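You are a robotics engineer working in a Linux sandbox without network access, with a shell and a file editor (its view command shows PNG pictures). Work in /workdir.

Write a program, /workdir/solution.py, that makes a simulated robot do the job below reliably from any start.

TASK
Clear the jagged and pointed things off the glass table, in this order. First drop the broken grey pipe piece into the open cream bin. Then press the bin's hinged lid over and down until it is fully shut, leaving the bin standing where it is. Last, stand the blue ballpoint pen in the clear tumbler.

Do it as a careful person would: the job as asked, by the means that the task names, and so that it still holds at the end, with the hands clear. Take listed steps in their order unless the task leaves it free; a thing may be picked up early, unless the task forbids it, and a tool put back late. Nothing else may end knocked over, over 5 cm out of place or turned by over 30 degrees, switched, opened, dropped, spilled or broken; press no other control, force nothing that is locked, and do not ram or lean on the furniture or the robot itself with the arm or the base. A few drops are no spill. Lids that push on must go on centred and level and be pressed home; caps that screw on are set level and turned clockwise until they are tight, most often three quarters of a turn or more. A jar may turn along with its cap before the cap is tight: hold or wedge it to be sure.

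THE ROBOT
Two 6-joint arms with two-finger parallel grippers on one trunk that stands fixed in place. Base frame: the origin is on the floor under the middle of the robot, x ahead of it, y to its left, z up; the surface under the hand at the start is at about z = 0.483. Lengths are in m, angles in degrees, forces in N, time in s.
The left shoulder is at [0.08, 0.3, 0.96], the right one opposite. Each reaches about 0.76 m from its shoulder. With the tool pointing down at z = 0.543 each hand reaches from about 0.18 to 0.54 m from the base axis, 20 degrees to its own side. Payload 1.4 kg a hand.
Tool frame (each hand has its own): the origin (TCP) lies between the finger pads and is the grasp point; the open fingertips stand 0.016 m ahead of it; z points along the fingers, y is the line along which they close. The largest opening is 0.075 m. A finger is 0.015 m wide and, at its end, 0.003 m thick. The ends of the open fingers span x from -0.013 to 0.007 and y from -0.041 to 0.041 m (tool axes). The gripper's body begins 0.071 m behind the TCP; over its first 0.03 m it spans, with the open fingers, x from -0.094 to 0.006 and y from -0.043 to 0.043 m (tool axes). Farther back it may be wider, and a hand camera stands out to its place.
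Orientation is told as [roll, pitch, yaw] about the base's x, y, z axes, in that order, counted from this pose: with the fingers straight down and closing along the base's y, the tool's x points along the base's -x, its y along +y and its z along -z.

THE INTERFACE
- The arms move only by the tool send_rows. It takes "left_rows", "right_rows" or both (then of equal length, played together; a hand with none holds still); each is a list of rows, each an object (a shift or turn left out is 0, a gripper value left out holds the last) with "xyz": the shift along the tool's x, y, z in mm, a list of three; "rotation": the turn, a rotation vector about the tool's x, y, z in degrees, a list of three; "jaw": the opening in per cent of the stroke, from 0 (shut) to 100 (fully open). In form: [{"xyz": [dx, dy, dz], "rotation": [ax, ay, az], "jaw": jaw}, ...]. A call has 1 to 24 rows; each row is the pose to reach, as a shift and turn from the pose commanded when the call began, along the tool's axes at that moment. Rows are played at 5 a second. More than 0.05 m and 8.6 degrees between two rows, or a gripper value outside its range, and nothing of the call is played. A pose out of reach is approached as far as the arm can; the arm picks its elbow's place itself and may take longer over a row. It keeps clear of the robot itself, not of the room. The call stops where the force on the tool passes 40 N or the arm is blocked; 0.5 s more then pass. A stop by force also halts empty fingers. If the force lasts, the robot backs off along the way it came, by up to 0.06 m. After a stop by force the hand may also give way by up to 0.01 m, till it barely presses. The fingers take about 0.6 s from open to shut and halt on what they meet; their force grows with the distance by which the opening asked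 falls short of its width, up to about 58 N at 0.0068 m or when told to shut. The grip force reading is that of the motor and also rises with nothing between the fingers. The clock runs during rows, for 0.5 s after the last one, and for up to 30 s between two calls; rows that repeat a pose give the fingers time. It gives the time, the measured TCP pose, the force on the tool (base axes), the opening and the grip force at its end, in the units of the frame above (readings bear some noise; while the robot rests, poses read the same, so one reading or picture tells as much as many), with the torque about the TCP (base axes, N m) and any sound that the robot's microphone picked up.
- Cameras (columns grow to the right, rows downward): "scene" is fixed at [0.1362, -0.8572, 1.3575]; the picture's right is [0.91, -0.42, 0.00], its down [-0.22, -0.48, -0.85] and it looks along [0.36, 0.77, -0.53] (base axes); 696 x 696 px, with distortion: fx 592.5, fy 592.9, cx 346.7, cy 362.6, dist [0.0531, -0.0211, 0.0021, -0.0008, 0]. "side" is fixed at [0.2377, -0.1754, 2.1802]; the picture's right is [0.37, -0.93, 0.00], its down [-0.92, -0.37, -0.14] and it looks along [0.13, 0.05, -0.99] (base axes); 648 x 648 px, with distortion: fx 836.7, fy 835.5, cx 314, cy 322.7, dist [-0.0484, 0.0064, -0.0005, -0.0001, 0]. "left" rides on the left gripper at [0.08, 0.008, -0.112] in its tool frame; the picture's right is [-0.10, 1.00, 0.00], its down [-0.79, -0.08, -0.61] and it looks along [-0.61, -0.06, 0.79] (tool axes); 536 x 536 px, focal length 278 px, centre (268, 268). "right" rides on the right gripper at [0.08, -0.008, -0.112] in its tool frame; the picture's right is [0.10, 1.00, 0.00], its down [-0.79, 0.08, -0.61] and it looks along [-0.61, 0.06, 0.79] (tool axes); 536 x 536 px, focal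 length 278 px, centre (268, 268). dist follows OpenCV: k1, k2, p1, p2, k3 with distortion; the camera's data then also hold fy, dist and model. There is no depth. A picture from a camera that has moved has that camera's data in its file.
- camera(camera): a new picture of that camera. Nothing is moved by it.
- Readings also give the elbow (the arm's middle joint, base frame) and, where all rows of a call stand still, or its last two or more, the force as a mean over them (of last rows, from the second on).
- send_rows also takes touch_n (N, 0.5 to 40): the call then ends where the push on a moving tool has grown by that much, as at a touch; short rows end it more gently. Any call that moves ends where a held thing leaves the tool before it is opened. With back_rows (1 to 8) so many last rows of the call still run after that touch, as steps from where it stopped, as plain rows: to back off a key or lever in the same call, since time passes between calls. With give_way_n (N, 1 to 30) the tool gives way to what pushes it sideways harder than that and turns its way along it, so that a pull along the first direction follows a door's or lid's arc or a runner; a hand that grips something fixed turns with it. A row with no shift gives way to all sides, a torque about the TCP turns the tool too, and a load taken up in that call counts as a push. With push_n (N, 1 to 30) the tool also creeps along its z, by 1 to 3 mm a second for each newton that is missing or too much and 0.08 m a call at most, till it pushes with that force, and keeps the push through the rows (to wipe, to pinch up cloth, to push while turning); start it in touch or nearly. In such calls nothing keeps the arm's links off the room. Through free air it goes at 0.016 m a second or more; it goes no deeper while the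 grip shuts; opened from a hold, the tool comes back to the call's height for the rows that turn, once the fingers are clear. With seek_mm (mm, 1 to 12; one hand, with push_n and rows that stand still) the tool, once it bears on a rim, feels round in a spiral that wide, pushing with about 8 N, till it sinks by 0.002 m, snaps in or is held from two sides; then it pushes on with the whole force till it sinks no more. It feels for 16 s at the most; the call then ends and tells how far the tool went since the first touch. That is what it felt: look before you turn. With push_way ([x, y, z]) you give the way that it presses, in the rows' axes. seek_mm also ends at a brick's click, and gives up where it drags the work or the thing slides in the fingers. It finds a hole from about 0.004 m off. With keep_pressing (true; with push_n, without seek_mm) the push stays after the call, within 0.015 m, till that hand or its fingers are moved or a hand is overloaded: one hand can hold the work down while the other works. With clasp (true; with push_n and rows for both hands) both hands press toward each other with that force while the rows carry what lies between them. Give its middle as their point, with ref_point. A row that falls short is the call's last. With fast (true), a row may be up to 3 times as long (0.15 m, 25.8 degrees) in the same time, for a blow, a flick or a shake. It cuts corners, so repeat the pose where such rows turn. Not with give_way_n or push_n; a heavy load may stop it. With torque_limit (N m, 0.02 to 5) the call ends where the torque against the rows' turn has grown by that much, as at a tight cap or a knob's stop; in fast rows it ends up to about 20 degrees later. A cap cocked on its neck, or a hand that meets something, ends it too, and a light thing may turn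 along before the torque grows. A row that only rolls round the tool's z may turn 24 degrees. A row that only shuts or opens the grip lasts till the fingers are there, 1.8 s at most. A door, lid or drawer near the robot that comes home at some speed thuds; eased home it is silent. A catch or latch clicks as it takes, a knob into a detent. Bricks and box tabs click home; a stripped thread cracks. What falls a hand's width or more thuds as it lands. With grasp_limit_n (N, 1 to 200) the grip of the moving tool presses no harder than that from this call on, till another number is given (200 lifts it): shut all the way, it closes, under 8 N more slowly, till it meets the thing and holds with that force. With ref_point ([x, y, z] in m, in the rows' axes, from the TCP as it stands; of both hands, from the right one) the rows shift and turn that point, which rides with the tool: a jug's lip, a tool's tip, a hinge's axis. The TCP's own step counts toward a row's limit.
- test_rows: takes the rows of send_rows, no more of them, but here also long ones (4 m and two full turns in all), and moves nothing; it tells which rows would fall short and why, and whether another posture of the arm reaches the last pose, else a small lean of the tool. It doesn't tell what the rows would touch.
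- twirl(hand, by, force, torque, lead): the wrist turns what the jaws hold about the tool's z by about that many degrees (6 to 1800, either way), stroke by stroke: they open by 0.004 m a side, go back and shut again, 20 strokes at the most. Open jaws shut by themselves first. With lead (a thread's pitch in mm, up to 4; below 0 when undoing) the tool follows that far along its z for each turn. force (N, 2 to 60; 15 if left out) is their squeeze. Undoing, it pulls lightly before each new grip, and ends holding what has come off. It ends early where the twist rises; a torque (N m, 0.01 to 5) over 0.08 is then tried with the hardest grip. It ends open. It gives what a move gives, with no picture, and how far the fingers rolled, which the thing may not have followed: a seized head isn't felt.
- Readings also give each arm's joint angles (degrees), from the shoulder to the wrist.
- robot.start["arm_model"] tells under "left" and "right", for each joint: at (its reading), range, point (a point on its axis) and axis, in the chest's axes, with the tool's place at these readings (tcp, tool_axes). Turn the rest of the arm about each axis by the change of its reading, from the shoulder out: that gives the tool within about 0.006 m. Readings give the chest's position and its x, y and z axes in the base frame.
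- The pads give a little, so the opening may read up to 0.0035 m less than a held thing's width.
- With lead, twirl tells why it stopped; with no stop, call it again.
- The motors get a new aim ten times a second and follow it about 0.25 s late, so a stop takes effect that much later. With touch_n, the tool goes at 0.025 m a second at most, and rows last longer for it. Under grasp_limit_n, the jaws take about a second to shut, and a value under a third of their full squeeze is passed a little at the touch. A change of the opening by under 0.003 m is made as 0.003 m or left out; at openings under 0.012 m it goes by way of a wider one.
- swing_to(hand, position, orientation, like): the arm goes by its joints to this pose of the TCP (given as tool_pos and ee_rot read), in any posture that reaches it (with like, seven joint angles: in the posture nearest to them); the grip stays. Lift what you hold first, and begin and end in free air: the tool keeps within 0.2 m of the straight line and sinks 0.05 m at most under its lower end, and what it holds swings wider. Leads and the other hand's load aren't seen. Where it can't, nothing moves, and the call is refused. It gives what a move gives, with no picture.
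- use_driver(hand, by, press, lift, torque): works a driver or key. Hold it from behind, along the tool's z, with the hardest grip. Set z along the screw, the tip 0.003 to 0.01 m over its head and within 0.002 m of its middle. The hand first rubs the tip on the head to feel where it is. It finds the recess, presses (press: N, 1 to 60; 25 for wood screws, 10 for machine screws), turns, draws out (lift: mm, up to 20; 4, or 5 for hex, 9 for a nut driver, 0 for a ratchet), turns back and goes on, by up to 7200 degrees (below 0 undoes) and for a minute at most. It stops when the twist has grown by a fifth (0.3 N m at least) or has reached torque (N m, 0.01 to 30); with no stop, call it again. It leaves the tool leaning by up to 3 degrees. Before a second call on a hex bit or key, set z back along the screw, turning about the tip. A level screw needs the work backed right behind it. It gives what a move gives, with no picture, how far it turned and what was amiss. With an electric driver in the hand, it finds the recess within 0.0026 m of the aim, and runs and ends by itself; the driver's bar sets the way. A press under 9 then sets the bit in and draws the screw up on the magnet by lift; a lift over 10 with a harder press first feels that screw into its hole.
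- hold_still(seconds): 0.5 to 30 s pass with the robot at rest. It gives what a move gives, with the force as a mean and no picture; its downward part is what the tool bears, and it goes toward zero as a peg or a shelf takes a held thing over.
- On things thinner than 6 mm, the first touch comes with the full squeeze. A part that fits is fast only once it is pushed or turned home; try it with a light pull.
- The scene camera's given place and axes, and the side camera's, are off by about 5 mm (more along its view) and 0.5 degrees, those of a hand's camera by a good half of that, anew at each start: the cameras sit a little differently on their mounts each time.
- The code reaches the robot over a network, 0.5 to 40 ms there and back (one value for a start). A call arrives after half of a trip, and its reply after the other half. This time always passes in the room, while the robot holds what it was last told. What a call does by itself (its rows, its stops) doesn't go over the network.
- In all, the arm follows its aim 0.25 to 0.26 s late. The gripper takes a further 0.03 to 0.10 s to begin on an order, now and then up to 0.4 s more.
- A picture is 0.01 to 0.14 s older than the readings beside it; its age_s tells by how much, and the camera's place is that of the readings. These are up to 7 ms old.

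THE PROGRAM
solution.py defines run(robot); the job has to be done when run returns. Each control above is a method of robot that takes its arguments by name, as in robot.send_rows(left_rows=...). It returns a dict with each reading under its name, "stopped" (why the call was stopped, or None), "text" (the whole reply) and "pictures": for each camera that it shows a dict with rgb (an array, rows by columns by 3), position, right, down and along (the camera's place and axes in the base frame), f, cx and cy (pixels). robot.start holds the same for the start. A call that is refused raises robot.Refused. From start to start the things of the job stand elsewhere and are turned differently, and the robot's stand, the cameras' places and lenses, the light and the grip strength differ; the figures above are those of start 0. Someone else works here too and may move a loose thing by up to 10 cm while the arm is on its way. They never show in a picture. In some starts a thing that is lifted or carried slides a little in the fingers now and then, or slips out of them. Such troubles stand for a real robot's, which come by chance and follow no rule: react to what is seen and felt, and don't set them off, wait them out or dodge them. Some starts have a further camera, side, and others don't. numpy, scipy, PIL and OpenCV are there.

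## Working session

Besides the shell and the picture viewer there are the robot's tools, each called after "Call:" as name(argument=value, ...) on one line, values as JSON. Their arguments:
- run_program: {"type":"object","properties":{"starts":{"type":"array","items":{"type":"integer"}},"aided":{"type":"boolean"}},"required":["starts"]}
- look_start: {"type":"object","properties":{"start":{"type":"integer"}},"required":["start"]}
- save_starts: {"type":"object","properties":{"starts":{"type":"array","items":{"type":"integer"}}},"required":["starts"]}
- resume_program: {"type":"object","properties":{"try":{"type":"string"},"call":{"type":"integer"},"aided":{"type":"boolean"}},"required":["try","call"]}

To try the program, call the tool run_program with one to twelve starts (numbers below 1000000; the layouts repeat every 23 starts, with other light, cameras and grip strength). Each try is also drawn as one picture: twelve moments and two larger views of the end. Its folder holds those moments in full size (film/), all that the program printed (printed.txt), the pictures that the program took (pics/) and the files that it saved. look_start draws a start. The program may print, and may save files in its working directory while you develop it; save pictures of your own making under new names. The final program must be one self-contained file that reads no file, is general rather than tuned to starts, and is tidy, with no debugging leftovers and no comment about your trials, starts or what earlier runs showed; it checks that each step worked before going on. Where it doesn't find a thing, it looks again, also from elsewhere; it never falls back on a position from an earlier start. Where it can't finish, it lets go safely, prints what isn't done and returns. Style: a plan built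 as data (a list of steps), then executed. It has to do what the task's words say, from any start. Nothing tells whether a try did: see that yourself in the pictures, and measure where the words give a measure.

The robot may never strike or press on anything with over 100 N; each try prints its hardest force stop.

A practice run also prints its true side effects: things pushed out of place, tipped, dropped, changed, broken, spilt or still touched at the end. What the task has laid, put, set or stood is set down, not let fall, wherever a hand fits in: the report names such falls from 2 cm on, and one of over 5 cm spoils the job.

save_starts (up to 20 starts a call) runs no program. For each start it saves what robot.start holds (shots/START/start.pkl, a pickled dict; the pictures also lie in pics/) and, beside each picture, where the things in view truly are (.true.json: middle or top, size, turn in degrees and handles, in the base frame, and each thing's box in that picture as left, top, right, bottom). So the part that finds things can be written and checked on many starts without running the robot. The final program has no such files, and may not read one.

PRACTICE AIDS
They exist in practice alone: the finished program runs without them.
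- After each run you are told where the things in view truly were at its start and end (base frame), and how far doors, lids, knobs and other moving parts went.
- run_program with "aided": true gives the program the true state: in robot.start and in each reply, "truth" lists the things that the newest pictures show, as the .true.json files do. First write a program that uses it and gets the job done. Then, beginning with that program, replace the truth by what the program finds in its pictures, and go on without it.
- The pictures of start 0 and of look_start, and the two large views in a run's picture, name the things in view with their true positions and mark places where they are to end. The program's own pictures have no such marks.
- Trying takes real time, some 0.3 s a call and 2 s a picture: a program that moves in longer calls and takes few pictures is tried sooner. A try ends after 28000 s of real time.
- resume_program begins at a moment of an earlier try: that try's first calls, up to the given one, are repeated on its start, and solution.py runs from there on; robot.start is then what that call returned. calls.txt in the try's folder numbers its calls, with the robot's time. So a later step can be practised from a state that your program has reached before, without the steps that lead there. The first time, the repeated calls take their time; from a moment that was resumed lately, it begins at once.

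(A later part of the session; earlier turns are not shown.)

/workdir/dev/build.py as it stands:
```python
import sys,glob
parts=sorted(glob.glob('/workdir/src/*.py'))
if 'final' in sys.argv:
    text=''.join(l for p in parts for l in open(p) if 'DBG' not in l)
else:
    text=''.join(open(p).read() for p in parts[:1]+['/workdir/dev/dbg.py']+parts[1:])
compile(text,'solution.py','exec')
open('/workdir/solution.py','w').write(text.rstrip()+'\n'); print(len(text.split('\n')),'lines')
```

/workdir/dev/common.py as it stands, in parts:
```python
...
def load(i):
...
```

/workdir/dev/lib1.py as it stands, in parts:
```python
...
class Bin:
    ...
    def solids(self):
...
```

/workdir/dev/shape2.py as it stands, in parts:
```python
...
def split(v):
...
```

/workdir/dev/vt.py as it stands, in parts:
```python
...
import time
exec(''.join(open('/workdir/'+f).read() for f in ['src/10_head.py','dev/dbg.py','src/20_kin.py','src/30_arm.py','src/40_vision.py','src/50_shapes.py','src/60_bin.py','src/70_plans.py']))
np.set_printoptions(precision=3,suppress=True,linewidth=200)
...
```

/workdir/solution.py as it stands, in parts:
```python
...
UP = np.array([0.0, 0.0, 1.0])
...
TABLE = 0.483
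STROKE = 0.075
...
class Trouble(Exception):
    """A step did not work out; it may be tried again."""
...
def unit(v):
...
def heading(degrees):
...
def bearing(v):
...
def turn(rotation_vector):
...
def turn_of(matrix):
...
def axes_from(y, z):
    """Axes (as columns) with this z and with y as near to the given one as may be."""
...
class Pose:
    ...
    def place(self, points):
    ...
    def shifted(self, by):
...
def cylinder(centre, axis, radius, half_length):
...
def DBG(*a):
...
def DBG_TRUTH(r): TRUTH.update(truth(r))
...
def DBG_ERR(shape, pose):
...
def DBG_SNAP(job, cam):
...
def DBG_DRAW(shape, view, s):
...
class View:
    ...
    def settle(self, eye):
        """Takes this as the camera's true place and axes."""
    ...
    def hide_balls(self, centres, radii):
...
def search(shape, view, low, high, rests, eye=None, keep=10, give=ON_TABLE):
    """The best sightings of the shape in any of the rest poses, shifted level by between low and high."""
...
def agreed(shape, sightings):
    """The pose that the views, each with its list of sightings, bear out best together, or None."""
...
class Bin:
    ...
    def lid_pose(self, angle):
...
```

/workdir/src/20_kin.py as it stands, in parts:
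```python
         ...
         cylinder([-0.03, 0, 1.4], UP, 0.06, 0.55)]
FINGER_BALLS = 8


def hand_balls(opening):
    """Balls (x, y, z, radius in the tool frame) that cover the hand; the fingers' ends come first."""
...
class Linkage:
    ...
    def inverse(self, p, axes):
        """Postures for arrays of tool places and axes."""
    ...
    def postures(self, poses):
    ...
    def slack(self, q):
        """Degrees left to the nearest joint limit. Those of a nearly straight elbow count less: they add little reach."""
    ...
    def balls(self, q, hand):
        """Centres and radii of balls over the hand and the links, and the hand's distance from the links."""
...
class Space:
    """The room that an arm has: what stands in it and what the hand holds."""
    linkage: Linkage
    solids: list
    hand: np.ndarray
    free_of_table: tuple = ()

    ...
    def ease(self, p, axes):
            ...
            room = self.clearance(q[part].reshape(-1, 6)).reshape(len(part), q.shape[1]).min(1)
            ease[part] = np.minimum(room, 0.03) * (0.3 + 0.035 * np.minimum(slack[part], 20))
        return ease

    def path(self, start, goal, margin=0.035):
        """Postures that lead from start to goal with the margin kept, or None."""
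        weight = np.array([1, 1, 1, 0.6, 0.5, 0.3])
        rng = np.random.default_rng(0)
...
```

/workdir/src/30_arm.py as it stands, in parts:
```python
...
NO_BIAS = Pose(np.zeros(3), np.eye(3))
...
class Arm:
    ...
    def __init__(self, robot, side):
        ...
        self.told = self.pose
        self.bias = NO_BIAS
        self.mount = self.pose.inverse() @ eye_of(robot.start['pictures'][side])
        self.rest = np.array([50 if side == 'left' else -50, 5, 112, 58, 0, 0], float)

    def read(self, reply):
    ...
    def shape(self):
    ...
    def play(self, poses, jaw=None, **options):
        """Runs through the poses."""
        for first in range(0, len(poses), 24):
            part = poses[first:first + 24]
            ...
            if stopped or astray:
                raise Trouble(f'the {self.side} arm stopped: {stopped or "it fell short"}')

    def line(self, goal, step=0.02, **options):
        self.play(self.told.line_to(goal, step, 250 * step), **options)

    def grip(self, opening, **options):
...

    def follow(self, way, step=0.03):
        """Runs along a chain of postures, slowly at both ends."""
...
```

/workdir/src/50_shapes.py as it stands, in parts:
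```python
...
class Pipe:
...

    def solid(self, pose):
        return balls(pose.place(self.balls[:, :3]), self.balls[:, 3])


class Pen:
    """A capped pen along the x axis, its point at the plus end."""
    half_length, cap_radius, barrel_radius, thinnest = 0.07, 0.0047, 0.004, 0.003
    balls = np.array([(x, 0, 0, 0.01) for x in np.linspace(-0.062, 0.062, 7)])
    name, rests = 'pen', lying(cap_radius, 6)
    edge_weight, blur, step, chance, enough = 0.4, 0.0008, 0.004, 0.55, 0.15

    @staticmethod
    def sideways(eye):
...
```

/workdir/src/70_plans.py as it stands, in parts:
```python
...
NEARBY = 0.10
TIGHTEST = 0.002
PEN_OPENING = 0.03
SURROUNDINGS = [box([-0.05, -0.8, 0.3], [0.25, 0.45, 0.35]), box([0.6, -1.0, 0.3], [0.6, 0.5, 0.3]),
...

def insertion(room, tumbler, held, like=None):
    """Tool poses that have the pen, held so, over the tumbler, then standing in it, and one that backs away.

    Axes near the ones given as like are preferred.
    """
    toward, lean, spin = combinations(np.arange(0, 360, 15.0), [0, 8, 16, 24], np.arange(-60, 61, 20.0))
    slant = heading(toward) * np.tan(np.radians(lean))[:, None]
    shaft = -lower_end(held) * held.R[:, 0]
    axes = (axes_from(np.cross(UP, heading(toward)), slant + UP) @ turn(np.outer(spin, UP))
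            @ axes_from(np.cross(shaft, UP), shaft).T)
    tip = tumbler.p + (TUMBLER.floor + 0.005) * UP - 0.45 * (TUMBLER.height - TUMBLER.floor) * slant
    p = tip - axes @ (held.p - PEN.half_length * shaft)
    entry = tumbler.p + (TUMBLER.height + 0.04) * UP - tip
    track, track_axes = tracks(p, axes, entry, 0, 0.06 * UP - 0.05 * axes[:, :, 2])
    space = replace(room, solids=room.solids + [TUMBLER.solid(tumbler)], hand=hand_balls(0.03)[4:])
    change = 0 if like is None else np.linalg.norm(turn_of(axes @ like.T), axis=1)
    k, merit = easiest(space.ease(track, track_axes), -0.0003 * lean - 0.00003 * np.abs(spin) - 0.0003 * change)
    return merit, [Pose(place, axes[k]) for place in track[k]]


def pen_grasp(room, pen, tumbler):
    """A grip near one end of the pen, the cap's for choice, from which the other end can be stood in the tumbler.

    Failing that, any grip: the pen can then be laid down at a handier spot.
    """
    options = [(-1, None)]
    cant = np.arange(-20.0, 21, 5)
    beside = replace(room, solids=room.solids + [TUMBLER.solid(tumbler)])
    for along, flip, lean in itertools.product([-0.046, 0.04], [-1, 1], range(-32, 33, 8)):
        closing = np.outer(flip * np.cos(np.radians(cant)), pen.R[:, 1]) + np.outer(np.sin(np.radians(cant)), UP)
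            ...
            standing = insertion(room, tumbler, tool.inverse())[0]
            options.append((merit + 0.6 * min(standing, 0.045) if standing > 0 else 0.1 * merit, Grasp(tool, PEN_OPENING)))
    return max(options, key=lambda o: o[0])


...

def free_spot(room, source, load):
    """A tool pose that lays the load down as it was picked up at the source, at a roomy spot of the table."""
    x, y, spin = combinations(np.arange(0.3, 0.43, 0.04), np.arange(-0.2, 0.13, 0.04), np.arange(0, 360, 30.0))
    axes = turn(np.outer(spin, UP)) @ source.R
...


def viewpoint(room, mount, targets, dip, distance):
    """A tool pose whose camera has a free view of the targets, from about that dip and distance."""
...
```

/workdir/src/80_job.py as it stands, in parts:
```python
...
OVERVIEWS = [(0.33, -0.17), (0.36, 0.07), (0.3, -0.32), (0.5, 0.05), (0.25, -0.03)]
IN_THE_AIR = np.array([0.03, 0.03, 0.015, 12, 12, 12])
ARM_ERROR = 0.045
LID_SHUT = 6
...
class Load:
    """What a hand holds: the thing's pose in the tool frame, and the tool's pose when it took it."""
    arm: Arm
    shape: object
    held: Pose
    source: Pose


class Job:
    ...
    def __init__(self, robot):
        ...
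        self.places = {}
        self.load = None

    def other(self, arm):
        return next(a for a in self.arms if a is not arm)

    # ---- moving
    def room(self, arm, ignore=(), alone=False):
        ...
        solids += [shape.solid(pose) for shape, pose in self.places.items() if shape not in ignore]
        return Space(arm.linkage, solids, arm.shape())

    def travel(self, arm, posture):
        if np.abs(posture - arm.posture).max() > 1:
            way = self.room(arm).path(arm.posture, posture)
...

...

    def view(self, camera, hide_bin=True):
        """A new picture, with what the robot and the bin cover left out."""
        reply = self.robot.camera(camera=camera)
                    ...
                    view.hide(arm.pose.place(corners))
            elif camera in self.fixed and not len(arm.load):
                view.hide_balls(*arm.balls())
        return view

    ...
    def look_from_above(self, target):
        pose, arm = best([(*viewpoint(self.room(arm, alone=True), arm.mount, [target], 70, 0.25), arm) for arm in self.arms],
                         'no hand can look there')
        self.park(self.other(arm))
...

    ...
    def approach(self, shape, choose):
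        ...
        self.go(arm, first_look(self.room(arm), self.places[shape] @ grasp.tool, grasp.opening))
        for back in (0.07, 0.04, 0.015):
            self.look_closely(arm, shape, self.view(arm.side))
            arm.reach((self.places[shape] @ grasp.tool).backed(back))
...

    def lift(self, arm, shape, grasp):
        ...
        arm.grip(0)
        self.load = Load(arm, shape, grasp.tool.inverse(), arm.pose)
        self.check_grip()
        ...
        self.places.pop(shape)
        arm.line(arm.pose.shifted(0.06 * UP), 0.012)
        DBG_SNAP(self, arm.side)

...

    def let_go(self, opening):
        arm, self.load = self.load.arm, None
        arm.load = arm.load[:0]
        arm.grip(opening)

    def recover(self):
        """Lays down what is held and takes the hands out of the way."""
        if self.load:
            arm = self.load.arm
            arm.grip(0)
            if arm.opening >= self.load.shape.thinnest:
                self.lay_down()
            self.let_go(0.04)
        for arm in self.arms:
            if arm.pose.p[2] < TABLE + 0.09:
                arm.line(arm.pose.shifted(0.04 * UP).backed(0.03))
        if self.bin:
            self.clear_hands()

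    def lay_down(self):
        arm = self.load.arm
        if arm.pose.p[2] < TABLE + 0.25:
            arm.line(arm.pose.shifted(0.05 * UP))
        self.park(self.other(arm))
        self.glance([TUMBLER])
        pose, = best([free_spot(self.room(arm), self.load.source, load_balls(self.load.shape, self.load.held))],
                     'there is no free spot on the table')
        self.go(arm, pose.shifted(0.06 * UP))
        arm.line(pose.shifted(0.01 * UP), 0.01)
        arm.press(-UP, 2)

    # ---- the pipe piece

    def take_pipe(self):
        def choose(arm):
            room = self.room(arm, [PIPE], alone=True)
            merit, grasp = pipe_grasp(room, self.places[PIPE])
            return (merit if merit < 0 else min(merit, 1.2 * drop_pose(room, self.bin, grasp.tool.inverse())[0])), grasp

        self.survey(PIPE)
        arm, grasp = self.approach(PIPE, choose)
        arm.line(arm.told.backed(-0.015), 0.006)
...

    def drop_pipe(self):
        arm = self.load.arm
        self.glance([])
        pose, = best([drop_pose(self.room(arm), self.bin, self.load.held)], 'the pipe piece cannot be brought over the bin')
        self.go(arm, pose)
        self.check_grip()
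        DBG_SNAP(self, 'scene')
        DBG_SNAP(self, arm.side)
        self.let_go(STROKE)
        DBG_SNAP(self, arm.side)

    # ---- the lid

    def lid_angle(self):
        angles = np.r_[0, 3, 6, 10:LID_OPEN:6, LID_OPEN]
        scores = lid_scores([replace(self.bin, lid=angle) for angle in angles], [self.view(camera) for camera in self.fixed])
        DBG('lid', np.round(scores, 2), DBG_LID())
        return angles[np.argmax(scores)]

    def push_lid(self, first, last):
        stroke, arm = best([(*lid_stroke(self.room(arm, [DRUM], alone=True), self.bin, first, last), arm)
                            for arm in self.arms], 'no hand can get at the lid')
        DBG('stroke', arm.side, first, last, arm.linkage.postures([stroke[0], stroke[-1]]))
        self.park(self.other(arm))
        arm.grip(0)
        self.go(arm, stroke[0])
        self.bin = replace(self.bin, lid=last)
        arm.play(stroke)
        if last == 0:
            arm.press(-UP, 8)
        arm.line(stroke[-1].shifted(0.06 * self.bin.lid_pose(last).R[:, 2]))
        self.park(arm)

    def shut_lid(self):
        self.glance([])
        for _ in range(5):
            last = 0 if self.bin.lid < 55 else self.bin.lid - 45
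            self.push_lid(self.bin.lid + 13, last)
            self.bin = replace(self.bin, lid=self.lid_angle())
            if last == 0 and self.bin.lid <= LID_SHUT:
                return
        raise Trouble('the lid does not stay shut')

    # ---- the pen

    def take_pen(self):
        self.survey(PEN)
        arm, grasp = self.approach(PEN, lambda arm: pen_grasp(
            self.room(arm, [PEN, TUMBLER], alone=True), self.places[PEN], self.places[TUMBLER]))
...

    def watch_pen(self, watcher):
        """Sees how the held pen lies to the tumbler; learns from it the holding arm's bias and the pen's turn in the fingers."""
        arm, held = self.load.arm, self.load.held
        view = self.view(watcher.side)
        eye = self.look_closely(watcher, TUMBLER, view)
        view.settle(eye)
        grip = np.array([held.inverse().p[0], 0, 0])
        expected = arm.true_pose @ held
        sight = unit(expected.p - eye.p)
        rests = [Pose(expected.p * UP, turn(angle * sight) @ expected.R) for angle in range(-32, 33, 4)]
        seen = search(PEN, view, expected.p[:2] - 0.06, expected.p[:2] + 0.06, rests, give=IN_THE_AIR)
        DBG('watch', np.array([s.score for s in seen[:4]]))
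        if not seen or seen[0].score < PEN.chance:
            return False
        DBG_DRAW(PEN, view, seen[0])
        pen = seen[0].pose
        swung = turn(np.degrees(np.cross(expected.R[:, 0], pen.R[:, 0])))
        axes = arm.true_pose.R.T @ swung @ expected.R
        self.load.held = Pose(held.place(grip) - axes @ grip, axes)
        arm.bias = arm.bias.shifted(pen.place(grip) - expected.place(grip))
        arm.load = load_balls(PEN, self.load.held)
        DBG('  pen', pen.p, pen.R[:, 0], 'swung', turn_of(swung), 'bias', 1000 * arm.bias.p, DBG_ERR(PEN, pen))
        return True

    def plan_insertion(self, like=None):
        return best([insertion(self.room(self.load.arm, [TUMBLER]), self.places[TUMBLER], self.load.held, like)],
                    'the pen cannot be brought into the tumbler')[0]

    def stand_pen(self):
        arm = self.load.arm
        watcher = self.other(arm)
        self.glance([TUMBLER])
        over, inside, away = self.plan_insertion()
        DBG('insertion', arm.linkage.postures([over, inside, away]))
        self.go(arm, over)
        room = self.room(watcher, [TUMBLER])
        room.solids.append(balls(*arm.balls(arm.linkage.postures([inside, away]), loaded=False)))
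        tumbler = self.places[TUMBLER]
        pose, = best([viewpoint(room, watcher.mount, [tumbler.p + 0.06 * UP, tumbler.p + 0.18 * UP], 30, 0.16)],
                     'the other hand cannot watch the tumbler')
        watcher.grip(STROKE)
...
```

View /workdir/dev/m1.jpg

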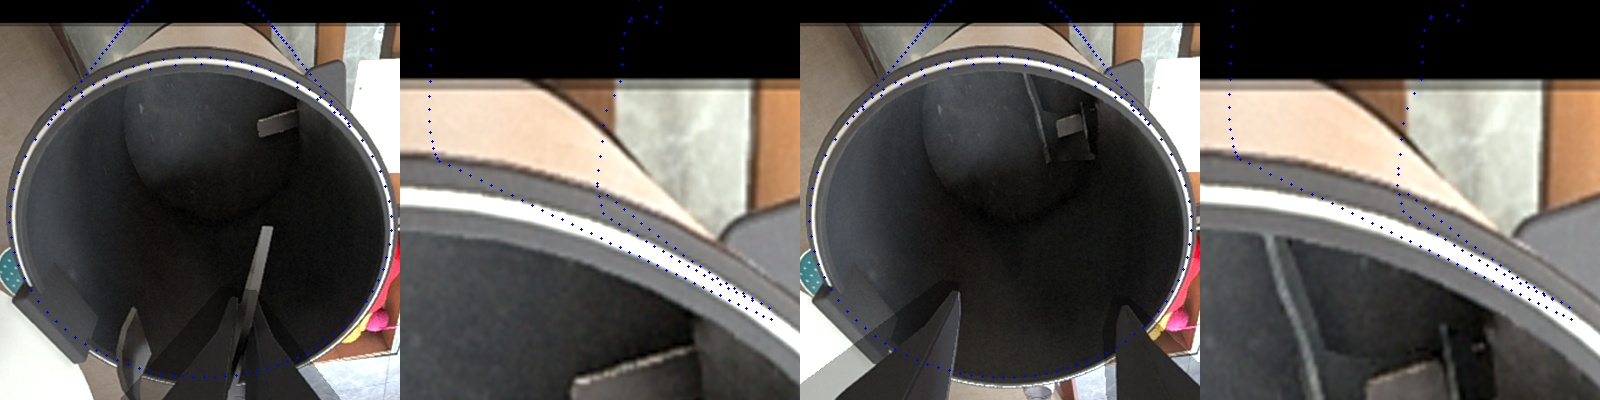

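```bash
cd /workdir; cp -r src dev/src_v1; python - <<'E'
import re
def sub(path, old, new, count=1):
    s=open(path).read(); assert old in s, (path, old); open(path,'w').write(s.replace(old,new,count))

# arm: resync, way out, shunned
p='src/30_arm.py'
sub(p,"""        self.bias = NO_BIAS
        self.mount""","""        self.bias = NO_BIAS
        self.way_out = None
        self.shunned = []
        self.mount""")
sub(p,'''        """Runs through the poses."""
''','''        """Runs through the poses. Pressing shifts the robot's command, so what was told is kept near what is read."""
''')
sub(p,"""                raise Trouble(f'the {self.side} arm stopped: {stopped or "it fell short"}')
""","""                raise Trouble(f'the {self.side} arm stopped: {stopped or "it fell short"}')
        if np.linalg.norm(self.pose.p - self.told.p) > 0.008:
            self.told = Pose(self.pose.p, self.told.R)
""")
sub(p,"""    def follow(self, way, step=0.03):""","""    def move_by(self, shift):
        self.reach(self.true_pose.shifted(shift), 0.015)

    def follow(self, way, step=0.03):""")
sub(p,"""        self.bias = NO_BIAS
        self.play([Pose(p[k]""","""        self.bias, self.way_out = NO_BIAS, None
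        self.play([Pose(p[k]""")

p='src/20_kin.py'
sub(p,'''    """The room that an arm has: what stands in it and what the hand holds."""
    linkage: Linkage
    solids: list
    hand: np.ndarray
''','''    """The room that an arm has: what stands in it, what the hand holds and the postures in which work went wrong."""
    linkage: Linkage
    solids: list
    hand: np.ndarray
    shunned: list
''')
sub(p,"""(0.3 + 0.035 * np.minimum(slack[part], 20))
        return ease
""","""(0.3 + 0.035 * np.minimum(slack[part], 20))
        for posture in self.shunned:
            again = (np.abs(q - posture).max(2).min(1) < 15) & (ease > TIGHTEST)
            ease[again] = 0.4 * ease[again] + 0.6 * TIGHTEST
        return ease
""")
sub(p,"FINGER_BALLS = 8\n","FINGER_BALLS = 8\nTIGHTEST = 0.002\n")

p='src/70_plans.py'
sub(p,"TIGHTEST = 0.002\n","")
s=open(p).read()
a=s.index('def insertion('); b=s.index('def pen_grasp(')
s=s[:a]+'''def insertion(room, tumbler, held, like=None):
    """Tool poses that have the pen, held so, over the tumbler, halfway in and standing in it, and one that backs away.

    Axes near the ones given as like are preferred.
    """
    toward, lean, spin = combinations(np.arange(0, 360, 15.0), [0, 8, 16, 23, 29], np.arange(-60, 61, 20.0))
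    shaft = -lower_end(held) * held.R[:, 0]
    axes = (axes_from(np.cross(UP, heading(toward)), heading(toward) * np.tan(np.radians(lean))[:, None] + UP)
            @ turn(np.outer(spin, UP)) @ axes_from(np.cross(shaft, UP), shaft).T)
    change = 0
    if like is not None:
        axes = np.vstack([axes, turn(np.column_stack(list(combinations(*[[-6.0, 0, 6]] * 3)))) @ like])
        change = np.linalg.norm(turn_of(axes @ like.T), axis=1)
    upward = axes @ shaft
    lean = np.degrees(np.arccos(np.minimum(upward[:, 2], 1)))
    tip = tumbler.p + (TUMBLER.floor + 0.005) * UP - 0.45 * (TUMBLER.height - TUMBLER.floor) * (upward / upward[:, 2:] - UP)
    p = tip - axes @ (held.p - PEN.half_length * shaft)
    entry = tumbler.p + (TUMBLER.height + 0.04) * UP - tip
    track, track_axes = tracks(p, axes, entry, 0.35 * entry, 0, 0.06 * UP - 0.05 * axes[:, :, 2])
    space = replace(room, solids=room.solids + [TUMBLER.solid(tumbler)], hand=hand_balls(0.03)[4:])
    ease = np.where(lean < 33, space.ease(track, track_axes), -1)
    k, merit = easiest(ease, -0.000015 * lean ** 2 - 0.003 * np.abs(axes[:, 2, 1]) - 0.0005 * change)
    return merit, [Pose(place, axes[k]) for place in track[k]]


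'''+s[b:]
a=s.index('def viewpoint(')
s=s[:a]+'''def viewpoint(room, mount, targets, sight, distance):
    """A tool pose whose camera has the targets in free view beside the fingers, from about that far along that line."""
    toward, dip, far, roll = combinations(np.arange(0, 360, 15.0), np.arange(10, 90, 12.0), distance * np.array([1, 1.25, 1.5]),
                                          np.arange(0, 360, 30.0))
    ray = heading(toward) * np.cos(np.radians(dip))[:, None] - np.outer(np.sin(np.radians(dip)), UP)
    eye = np.mean(targets, 0) - ray * far[:, None]
    camera = axes_from(np.cross(UP, ray), ray) @ turn(np.outer(roll, UP)) @ turn([-24, 0, 0])
    axes = camera @ mount.R.T
    p = eye - axes @ mount.p
    ease = room.ease(*tracks(p, axes, 0))
    able = ease > TIGHTEST
    lines = np.concatenate([np.linspace(eye[able], np.broadcast_to(t, eye[able].shape), 9)[:-2] for t in targets])
    blocked = np.zeros(len(eye))
    blocked[able] = np.clip(0.03 - np.min([solid(lines).min(0) for solid in room.solids], 0), 0, 0.04)
    x, y, z = np.moveaxis((targets - eye[:, None]) @ camera, -1, 0)
    outside = np.maximum.reduce([np.abs(x / z) - 0.85, -y / z - 0.85, y / z + 0.12 - 0.3 * (np.abs(x / z) < 0.15), 0 * z]).sum(1)
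    askew = np.degrees(np.arccos(np.minimum(np.abs(ray @ sight), 1)))
    k, merit = easiest(ease, -0.5 * blocked - 0.03 * outside - 0.06 * (far - distance) - 0.0003 * askew)
    return merit, Pose(p[k], axes[k])


'''
s=s.replace("range(-32, 33, 8)","range(-40, 41, 8)")
s=s.replace("0.6 * min(standing, 0.045)","0.8 * min(standing, 0.055)")
a=s.index('def free_spot('); b=s.index('def viewpoint(')
s=s[:a]+'''def free_spot(room, source, load):
    """A tool pose that lays the load down as it lay with the tool at the source, at a roomy spot of the table."""
'''+s[a:b].split('\n',2)[2]+s[b:]
open(p,'w').write(s)

p='src/50_shapes.py'
sub(p,'''    def solid(self, pose):
        return cylinder(pose.p, pose.R[:, 0], self.cap_radius, self.half_length)
''','''    def solid(self, pose):
        return cylinder(pose.p, pose.R[:, 0], self.cap_radius, self.half_length)

    def leaning(self, floor):
        """The poses in which it may lean across a glass whose floor is that high."""
        poses = []
        for toward, lean, end in itertools.product(range(0, 360, 15), (27, 35), (-1, 1)):
            shaft = unit(heading(toward) * math.tan(math.radians(lean)) + UP)
            foot = (TABLE + floor) * UP - 0.025 * heading(toward)
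            poses.append(Pose(foot + self.half_length * shaft, axes_from(heading(toward + 90), end * shaft)[:, [2, 0, 1]]))
        return poses
''')
E
python - <<'E'
p='/workdir/src/80_job.py'
s=open(p).read()
def sub(old,new):
    global s
    assert old in s, old; s=s.replace(old,new,1)
def between(a,b,new):
    global s
    i=s.index(a); j=s.index(b,i) if b else len(s); s=s[:i]+new+s[j:]
sub("IN_THE_AIR = np.array([0.03, 0.03, 0.015, 12, 12, 12])\n","BETWEEN_PADS = np.array([0.03, 0.03, 0.02, 2.5, 2.5, 12])\nIN_A_GLASS = np.array([0.02, 0.02, 0.004, 8, 8, 8])\n")
sub('''    """What a hand holds: the thing's pose in the tool frame, and the tool's pose when it took it."""
    arm: Arm
    shape: object
    held: Pose
    source: Pose
''','''    """What a hand holds: the thing's pose in the tool frame, how it lay, and how often work with it went wrong."""
    arm: Arm
    shape: object
    held: Pose
    lay: Pose
    setbacks: int = 0
''')
sub("        self.load = None\n\n","        self.load = None\n        self.left_at = {}\n        self.thud = False\n\n")
sub("Space(arm.linkage, solids, arm.shape())","Space(arm.linkage, solids, arm.shape(), arm.shunned)")
sub("        if np.abs(posture - arm.posture).max() > 1:","        if np.abs(posture - arm.posture).max() > 3:")
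sub("    def view(self, camera, hide_bin=True):\n        \"\"\"A new picture, with what the robot and the bin cover left out.\"\"\"","    def view(self, camera):\n        \"\"\"A new picture, with what the robot covers left out.\"\"\"")
sub("""            elif camera in self.fixed and not len(arm.load):
                view.hide_balls(*arm.balls())""","""            elif camera in self.fixed:
                view.hide_balls(*arm.balls())""")
sub("viewpoint(self.room(arm, alone=True), arm.mount, [target], 70, 0.25), arm) for arm in self.arms],\n                         'no hand can look there')",
    "viewpoint(self.room(arm, alone=True), arm.mount, target[None], UP, 0.3), arm) for arm in self.arms],\n                         'no hand can look there')")
sub("""        for back in (0.07, 0.04, 0.015):
""","""        arm.way_out = arm.told
        for back in (0.07, 0.04, 0.015):
""")
sub("grasp.tool.inverse(), arm.pose)","grasp.tool.inverse(), arm.pose @ grasp.tool.inverse())")
sub("        arm.line(arm.pose.shifted(0.06 * UP), 0.012)\n","        arm.move_by(0.06 * UP)\n        arm.way_out = None\n        self.check_grip()\n")
between("    def let_go(","    # ---- the pipe piece",'''    def let_go(self, opening):
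        load, self.load = self.load, None
        self.left_at[load.shape] = (load.arm.true_pose @ load.held).p
        load.arm.load = load.arm.load[:0]
        load.arm.grip(opening)

    def lay_down(self):
        arm, held = self.load.arm, self.load.held
        self.park(self.other(arm))
        self.glance([TUMBLER])
        pose, = best([free_spot(self.room(arm), self.load.lay @ held.inverse(), load_balls(self.load.shape, held))],
                     'there is no free spot on the table')
        self.go(arm, pose.shifted(0.06 * UP))
        arm.way_out = arm.told
        arm.line(pose.shifted(0.01 * UP), 0.01)
        arm.press(-UP, 2)
        self.let_go(0.04)

    def back_out(self):
        for arm in self.arms:
            way_out, arm.way_out = arm.way_out, None
            if way_out:
                arm.line(way_out, 0.012)

    def recover(self, patience):
        """Takes the hands out of the way. What is held is laid down once it has seen more setbacks than that."""
        for arm in self.arms:
            if np.abs(arm.posture - arm.rest).max() > 10:
                arm.shunned.append(arm.posture)
        if self.load and self.load.arm.opening < self.load.shape.thinnest:
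            self.let_go(0.04)
        self.back_out()
        if self.load:
            self.load.setbacks += 1
            if self.load.setbacks > patience:
                self.lay_down()
                self.back_out()
        if self.bin:
            self.clear_hands()

''')
sub("""        self.survey(PIPE)
        arm, grasp""","""        if self.load:
            return
        self.survey(PIPE)
        arm, grasp""")
between("    def drop_pipe(","    # ---- the lid",'''    def drop_pipe(self):
        arm, aimed_at = self.load.arm, np.zeros(3)
        for _ in range(3):
            self.glance([])
            if np.linalg.norm(self.bin.foot - aimed_at) < 0.025:
                self.check_grip()
                self.let_go(STROKE)
                self.thud = 'thud' in arm.reply['text']
                return
            aimed_at = self.bin.foot
            self.go(arm, *best([drop_pose(self.room(arm), self.bin, self.load.held)], 'the pipe piece cannot be brought over the bin'))
            DBG_SNAP(self, arm.side)
        raise Trouble('the bin does not keep its place')

    def left_over(self, shape, place, radius):
        """Whether the thing was within that radius of the place, seen from above, when it last left the fingers."""
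        return not self.load and shape in self.left_at and np.linalg.norm((self.left_at[shape] - place)[:2]) < radius

    def pipe_is_in_bin(self):
        if not (self.bin and self.left_over(PIPE, self.bin.foot, DRUM.radius)):
            return False
        self.clear_hands()
        return self.thud or bool(self.glance([PIPE]))

''')
sub("""        self.bin = replace(self.bin, lid=last)
        arm.play(stroke)
        if last == 0:
            arm.press(-UP, 8)
        arm.line(stroke[-1].shifted(0.06 * self.bin.lid_pose(last).R[:, 2]))
        self.park(arm)
""","""        arm.way_out = arm.told
        self.bin = replace(self.bin, lid=last)
        arm.play(stroke)
        if last == 0:
            arm.press(-UP, 8)
            self.lid_pressed = True
        arm.move_by(0.05 * self.bin.lid_pose(last).R[:, 2])
        self.park(arm)
""")
between("    def shut_lid(","    # ---- the pen",'''    def shut_lid(self):
        """Pushes the lid over, a stretch at a time, and presses it home."""
        self.glance([])
        self.lid_pressed = False
        for _ in range(4):
            self.bin = replace(self.bin, lid=self.lid_angle())
            self.push_lid(self.bin.lid + 13, 0 if self.bin.lid < 55 else self.bin.lid - 45)
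            if self.lid_pressed:
                return
        raise Trouble('the lid does not come down')

    def lid_is_shut(self):
        return self.lid_pressed and self.lid_angle() <= LID_SHUT

''')
sub("self.thud = False\n","self.thud = self.lid_pressed = False\n")
sub("""        self.survey(PEN)
""","""        if self.load:
            return
        self.survey(PEN)
""")
between("    def watch_pen(",None,'''    def watch_pen(self, watcher):
        """Sees how the held pen lies to the tumbler; learns from it the holding arm's bias and the pen's swing in the fingers."""
        arm = self.load.arm
        view = self.view(watcher.side)
        eye = self.look_closely(watcher, TUMBLER, view)
        pen = arm.true_pose @ self.load.held
        pads = Pose(pen.place([self.load.held.inverse().p[0], 0, 0]), arm.true_pose.R @ turn([90, 0, 0]))
        view.settle(pads.inverse() @ eye)
        expected = pads.inverse() @ pen
        rests = [Pose(depth * UP, turn(swing * UP)) @ expected
                 for swing in range(-40, 41, 4) for depth in np.arange(-3, 4) * ARM_ERROR / 3]
        seen = search(PEN, view, [-ARM_ERROR] * 2, [ARM_ERROR] * 2, rests, give=BETWEEN_PADS)
        DBG('watch', np.array([s.score for s in seen[:4]]))
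        if not seen or seen[0].score < PEN.chance:
            return False
        DBG_DRAW(PEN, view, seen[0])
        swing = bearing(seen[0].pose.R[:, 0]) - bearing(expected.R[:, 0])
        swung = pads @ Pose(np.zeros(3), turn(swing * UP)) @ expected
        self.load.held = arm.true_pose.inverse() @ swung
        arm.bias = arm.bias.shifted(pads.place(seen[0].pose.p) - swung.p)
        arm.load = load_balls(PEN, self.load.held)
        DBG('  pen', (pads @ seen[0].pose).R[:, 0], 'swing', swing, 'bias', 1000 * arm.bias.p, DBG_ERR(PEN, pads @ seen[0].pose))
        return True

    def plan_insertion(self, like=None):
        return best([insertion(self.room(self.load.arm, [TUMBLER]), self.places[TUMBLER], self.load.held, like)],
                    'the pen cannot be brought into the tumbler')[0]

    def post_watcher(self, arm, track):
        """Sets the other hand where its camera sees the tumbler and the pen over it, from the side of the fingers."""
        watcher = self.other(arm)
        room = self.room(watcher, [TUMBLER])
        room.solids.append(balls(*arm.balls(arm.linkage.postures(track), loaded=False)))
        targets = np.array([self.places[TUMBLER].p, self.places[TUMBLER].p + TUMBLER.height * UP, (track[0] @ self.load.held).p,
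                            track[0].p])
        pose, = best([viewpoint(room, watcher.mount, targets, track[0].R[:, 1], 0.22)], 'the other hand cannot watch the tumbler')
        watcher.grip(STROKE)
        self.go(watcher, pose)
        return watcher

    def stand_pen(self):
        arm = self.load.arm
        self.survey()
        self.park(self.other(arm))
        track = self.plan_insertion()
        DBG('insertion', arm.linkage.postures(track), (track[0] @ self.load.held).R[:, 0])
        self.go(arm, track[0])
        watcher = self.post_watcher(arm, track)
        for stage in (0, 0, 1, 2, 2):
            self.check_grip()
            if self.watch_pen(watcher):
                track = self.plan_insertion(track[0].R)
            elif not stage:
                raise Trouble('the pen is not seen over the tumbler')
            arm.reach(track[stage])
            if not stage:
                arm.way_out = arm.told
        DBG_SNAP(self, watcher.side)
        self.let_go(0.035)
        arm.reach(track[3], 0.02)
        self.places[PEN] = Pose(self.places[TUMBLER].p + 0.1 * UP, turn([0, 90, 0]))

    def pen_leans(self, views):
        middle = self.places[TUMBLER].p[:2]
        seen = [search(PEN, view, middle - 0.02, middle + 0.02, PEN.leaning(TUMBLER.floor), give=IN_A_GLASS) for view in views]
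        DBG('leans', [np.array([s.score for s in one[:3]]) for one in seen])
        pen = agreed(PEN, seen)
        DBG('  ', pen and pen.R[:, 0], pen and DBG_ERR(PEN, pen))
        return pen is not None and abs(pen.R[2, 0]) > 0.6

    def pen_is_in_tumbler(self):
        if not (TUMBLER in self.places and self.left_over(PEN, self.places[TUMBLER].p, 2 * TUMBLER.radius)):
            return False
        self.clear_hands()
        if self.pen_leans([self.view(camera) for camera in self.fixed]):
            return True
        arm = self.look_from_above(self.places[TUMBLER].p)
        view = self.view(arm.side)
        view.settle(self.look_closely(arm, TUMBLER, view))
        return self.pen_leans([view])

    def hands_are_clear(self):
        return not self.load and all(np.abs(arm.posture - arm.rest).max() < 10 for arm in self.arms)


# ---------------------------------------------------------------- the plan

@dataclass
class Step:
    name: str
    actions: tuple
    check: object
    tries: int


PLAN = [
    Step('drop the pipe piece in the bin', (Job.take_pipe, Job.drop_pipe), Job.pipe_is_in_bin, 7),
    Step("shut the bin's lid", (Job.shut_lid,), Job.lid_is_shut, 4),
    Step('stand the pen in the tumbler', (Job.take_pen, Job.stand_pen), Job.pen_is_in_tumbler, 7),
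    Step('take the hands clear', (Job.clear_hands,), Job.hands_are_clear, 2),
]


def attempt(job, action, *arguments):
    """Runs the action. Gives its result, or False if it went wrong."""
    try:
        DBG('=====', action.__name__)
        return action(job, *arguments)
    except (Trouble, job.robot.Refused) as trouble:
        print(f'{action.__name__}: {trouble}')
        return False


def carry_out(job, step):
    for _ in range(step.tries):
        if any(attempt(job, action) is False for action in step.actions):
            attempt(job, Job.recover, 1)
        if attempt(job, step.check):
            return True
    return False


def run(robot):
    DBG_TRUTH(robot.start)
    job = Job(robot)
    for number, step in enumerate(PLAN):
        if not carry_out(job, step):
            attempt(job, Job.recover, 0)
            print('Not done: ' + '; '.join(left.name for left in PLAN[number:]) + '.')
            return
    print('The job is done.')
''')
open(p,'w').write(s)
E
python dev/build.py; python -m pyflakes solution.py 2>/dev/null | head
```

```text
1601 lines
```

Call:
run_program(starts=[1,2], aided=true)

```text
start 1: the program ran to its end; ended at 236 s after 128 calls; force stops 0; side effects: pen is still touched; picture: runs/012_start1/film.png
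truly, at the start (base frame, m): broken pipe piece middle [0.314, -0.198, 0.51], turned 172.0 degrees; bin top [0.55, -0.23, 0.507], turned 180.0 degrees; pedal bin lid middle [0.55, -0.378, 0.957], turned to 94.0 degrees (shut 0.0, open 94.0); ballpoint pen middle [0.311, 0.13, 0.488], turned 172.0 degrees; tumbler top [0.259, 0.038, 0.495], turned 138.0 degrees; mobile phone middle [0.564, 0.383, 0.584], turned 160.0 degrees; pedal bin middle [0.55, -0.23, 0.656], turned 180.0 degrees
truly, at the end (base frame, m): pedal bin lid middle [0.55, -0.229, 0.846], turned to -0.0 degrees (shut 0.0, open 94.0); ballpoint pen middle [0.318, 0.161, 0.51], turned 173.0 degrees; tumbler top [0.277, 0.006, 0.495], turned 130.0 degrees; tumbler middle [0.277, 0.006, 0.529], turned 130.0 degrees; note sheet middle [0.606, 0.055, 0.484], its own corners [[0.692, 0.139, 0.483], [0.556, 0.165, 0.484], [0.519, -0.028, 0.484], [0.655, -0.054, 0.483]], 100% lying open; note sheet middle [0.607, 0.055, 0.483], its own corners [[0.695, 0.137, 0.483], [0.56, 0.166, 0.483], [0.519, -0.026, 0.483], [0.654, -0.055, 0.483]], 100% lying open; pedal middle [0.55, -0.08, 0.522], turned to -0.0 degrees (shut 0.0, open 6.0); mobile phone middle [0.564, 0.383, 0.584], turned 160.0 degrees; plastic bag middle [0.184, 0.52, 0.412]; pedal bin middle [0.55, -0.23, 0.656], turned 180.0 degrees; yarn ball middle [0.757, -0.032, 0.514], turned 177.0 degrees
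truly, parts that move: pedal bin lid turns from 0 (shut) to 94 (open) degrees: 94 at the start, -0 to 94 on the way, -0 at the end; pedal turns from 0 (shut) to 6 (open) degrees: -0 at the start, -0 to -0 on the way, -0 at the end
tumbler
===== take_pen
===== stand_pen
find tumbler [0.278 0.003 0.483] ERR [  1.  -3. -46.] yaw 0/130 tilt 0
best -0.0084 the pen cannot be brought into the tumbler
stand_pen: the pen cannot be brought into the tumbler
===== recover
find tumbler [0.279 0.002 0.483] ERR [  2.  -4. -46.] yaw 0/130 tilt 0
best 0.06 there is no free spot on the table
play left 5 p [0.452 0.15  0.524] err [-10.   35.9 -38.4] [-0.4 -0.4 -0.2] F [-4.3  2.2  5.2] o 0.0116 None ([], 217.8)
recover: the left arm stopped: it fell short
===== pen_is_in_tumbler
===== take_pen
===== stand_pen
find tumbler [0.279 0.002 0.483] ERR [  2.  -4. -46.] yaw -0/130 tilt 0
best -0.0083 the pen cannot be brought into the tumbler
stand_pen: the pen cannot be brought into the tumbler
===== recover
find tumbler [0.279 0.002 0.483] ERR [  2.  -4. -46.] yaw 0/130 tilt 0
best 0.0569 there is no free spot on the table
play left 15 p [0.402 0.075 0.522] err [-12.1  36.8 -40.6] [-0.2 -0.7  0.5] F [-1.3  0.2  2.4] o 0.0116 None ([], 223.4)
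recover: the left arm stopped: it fell short
===== pen_is_in_tumbler
===== take_pen
===== stand_pen
find tumbler [0.281 0.005 0.483] ERR [  4.  -1. -46.] yaw 0/130 tilt 0
best -0.0078 the pen cannot be brought into the tumbler
stand_pen: the pen cannot be brought into the tumbler
===== recover
find tumbler [0.281 0.005 0.483] ERR [  4.  -1. -46.] yaw -0/130 tilt 0
best 0.0565 there is no free spot on the table
play left 6 p [0.375 0.119 0.515] err [-21.   38.3 -48.1] [ 0.2  1.  -0.8] F [ 1.6 -1.1 -3.6] o 0.0116 None ([], 227.3)
recover: the left arm stopped: it fell short
===== pen_is_in_tumbler
===== take_pen
===== stand_pen
find tumbler [0.28  0.005 0.483] ERR [  3.  -1. -46.] yaw 0/130 tilt 0
best -0.0078 the pen cannot be brought into the tumbler
stand_pen: the pen cannot be brought into the tumbler
===== recover
find tumbler [0.28  0.005 0.483] ERR [  3.  -1. -46.] yaw -0/130 tilt 0
best 0.0549 there is no free spot on the table
play left 15 p [0.445 0.169 0.523] err [-14.   33.5 -39.3] [-0.4 -0.3 -0.6] F [-1.5  0.6  2.7] o 0.0116 None ([], 232.8)
recover: the left arm stopped: it fell short
===== pen_is_in_tumbler
===== recover
find tumbler [0.279 0.003 0.483] ERR [  2.  -3. -46.] yaw -0/130 tilt 0
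best 0.0551 there is no free spot on the table
play left 6 p [0.361 0.155 0.516] err [-20.2  41.1 -47. ] [0.3 0.9 0.6] F [ 1.4 -0.4 -3.8] o 0.0116 None ([], 235.6)
recover: the left arm stopped: it fell short
Not done: stand the pen in the tumbler; take the hands clear.

start 2: the program ran to its end; ended at 192 s after 99 calls; force stops 0; side effects: none; picture: runs/012_start2/film.png
truly, at the start (base frame, m): broken pipe piece middle [0.305, -0.275, 0.51], turned 132.0 degrees; pedal bin lid middle [0.531, -0.389, 0.957], turned to 94.0 degrees (shut 0.0, open 94.0); ballpoint pen middle [0.452, 0.112, 0.488], turned 96.0 degrees; tumbler top [0.248, 0.113, 0.495], turned 108.0 degrees; mobile phone middle [0.564, 0.383, 0.584], turned 160.0 degrees; pedal bin middle [0.542, -0.241, 0.656], turned 176.0 degrees; tumbler middle [0.248, 0.113, 0.529], turned 108.0 degrees
truly, at the end (base frame, m): pedal bin lid middle [0.542, -0.24, 0.846], turned to -0.0 degrees (shut 0.0, open 94.0); ballpoint pen middle [0.247, 0.142, 0.551], turned -55.0 degrees; tumbler top [0.253, 0.133, 0.495], turned 98.0 degrees
truly, parts that move: pedal bin lid turns from 0 (shut) to 94 (open) degrees: 94 at the start, -0 to 94 on the way, -0 at the end; pedal turns from 0 (shut) to 6 (open) degrees: -0 at the start, -0 to -0 on the way, -0 at the end
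-0.3 -0.2] F [-6.4 -3.9  4.6] o 0.0112 None ([], 165.0)
play right 1 p [0.25  0.143 0.665] err [0.5 0.1 0.6] [ 0.2 -0.4  0.1] F [ 1.1  0.5 -0.1] o 0.0112 None ([], 165.8)
reach [1.  0.6 2.6] [ 0.4 -0.3  0.3]
close tumbler [ 0.685  0.674 -0.025 -0.04 ]
  moved [-0.832  2.714  0.   ] bias [-0.407 -2.198  2.857] [2.36  1.364 0.057] ERR [ -1.   6. -46.] yaw 0/108 tilt 0
watch [0.584 0.577 0.567 0.552]
  pen [ 0.307 -0.265 -0.914] swing 2.6242 bias [-28.167 -38.326 -32.611] ERR [-19. -46. -26.] yaw -41/-44 tilt 71
best 0.0295 the pen cannot be brought into the tumbler
play right 3 p [0.263 0.165 0.644] err [ 1.1 -2.9 -1.3] [-0.6  0.1 -0.1] F [-7.6 -6.   5.9] o 0.0112 None ([], 169.8)
play right 1 p [0.262 0.166 0.643] err [ 0.  -4.3 -3.8] [-1.   0.4 -0.2] F [-5.4 -5.9  4.6] o 0.0112 None ([], 170.5)
play right 1 p [0.263 0.168 0.644] err [ 0.1 -4.7 -5.2] [-0.8  0.3 -0.2] F [-3.7 -3.8  1. ] o 0.0112 None ([], 171.4)
reach [-0.2 -0.8 -2. ] [ 0.1 -0.  -0.1]
close tumbler [ 0.578 -0.    -0.013 -0.035]
  moved [ 4.021 20.113  0.   ] bias [ -5.113 -20.      1.568] [0.836 1.465 0.064] ERR [ -1.   3. -46.] yaw -0/98 tilt 0
watch [0.797 0.61  0.539 0.527]
  pen [ 0.243 -0.299 -0.922] swing -0.3716 bias [-10.926  -9.661  -8.458] ERR [ -4. -15.  -2.] yaw -51/-49 tilt 70
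best 0.0305 the pen cannot be brought into the tumbler
play right 4 p [0.24  0.14  0.619] err [-5.2 -4.5 -8.2] [-1.   0.5 -0. ] F [ 4.7  3.2 -5.5] o 0.0112 None ([], 174.8)
play right 1 p [0.244 0.138 0.621] err [-0.8 -1.4 -0.6] [-1.2  0.8  0.1] F [-2.3 -0.5 -0.7] o 0.0112 None ([], 175.5)
reach [-1.8 -1.4 -1.2] [-0.3  0.3  0.2]
snap left [('ballpo', [0.24, 0.139, 0.565], -50.0, 69)]
play right 2 p [0.245 0.139 0.621] err [ 0.4 -0.2 -0.1] [-0.9  0.4  0.1] F [ 0.2  0.9 -2.7] o 0.0349 None ([], 176.7)
play right 9 p [0.277 0.11  0.708] err [ 1.3  0.9 -0. ] [-0.7  0.3  0. ] F [ 6.4  3.  -5.3] o 0.0349 None ([], 179.3)
reach [0.9 1.1 0.1] [ 0.2 -0.2 -0. ]
===== pen_is_in_tumbler
play right 24 p [ 0.454 -0.317  0.923] err [6.3 2.8 3.7] [0.5 0.3 0.3] F [-0.3  0.2 -1.6] o 0.0349 None ([], 185.2)
play right 11 p [ 0.224 -0.484  0.871] err [6.4 3.4 5. ] [ 0.3 -0.1  0. ] F [ 3.8 -2.5  0.4] o 0.0349 None ([], 188.0)
play left 18 p [0.219 0.487 0.865] err [ 1.3 -0.8 -1.1] [-0.3  0.3 -0.4] F [ 1.4 -0.3 -0.4] o 0.0749 None ([], 192.2)
leans [array([0.764, 0.642, 0.461]), array([0.738, 0.39 , 0.352])]
   [ 0.365 -0.503 -0.783] ERR [ 1. -1.  1.] yaw -54/-55 tilt 52
===== clear_hands
===== hands_are_clear
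The job is done.
```

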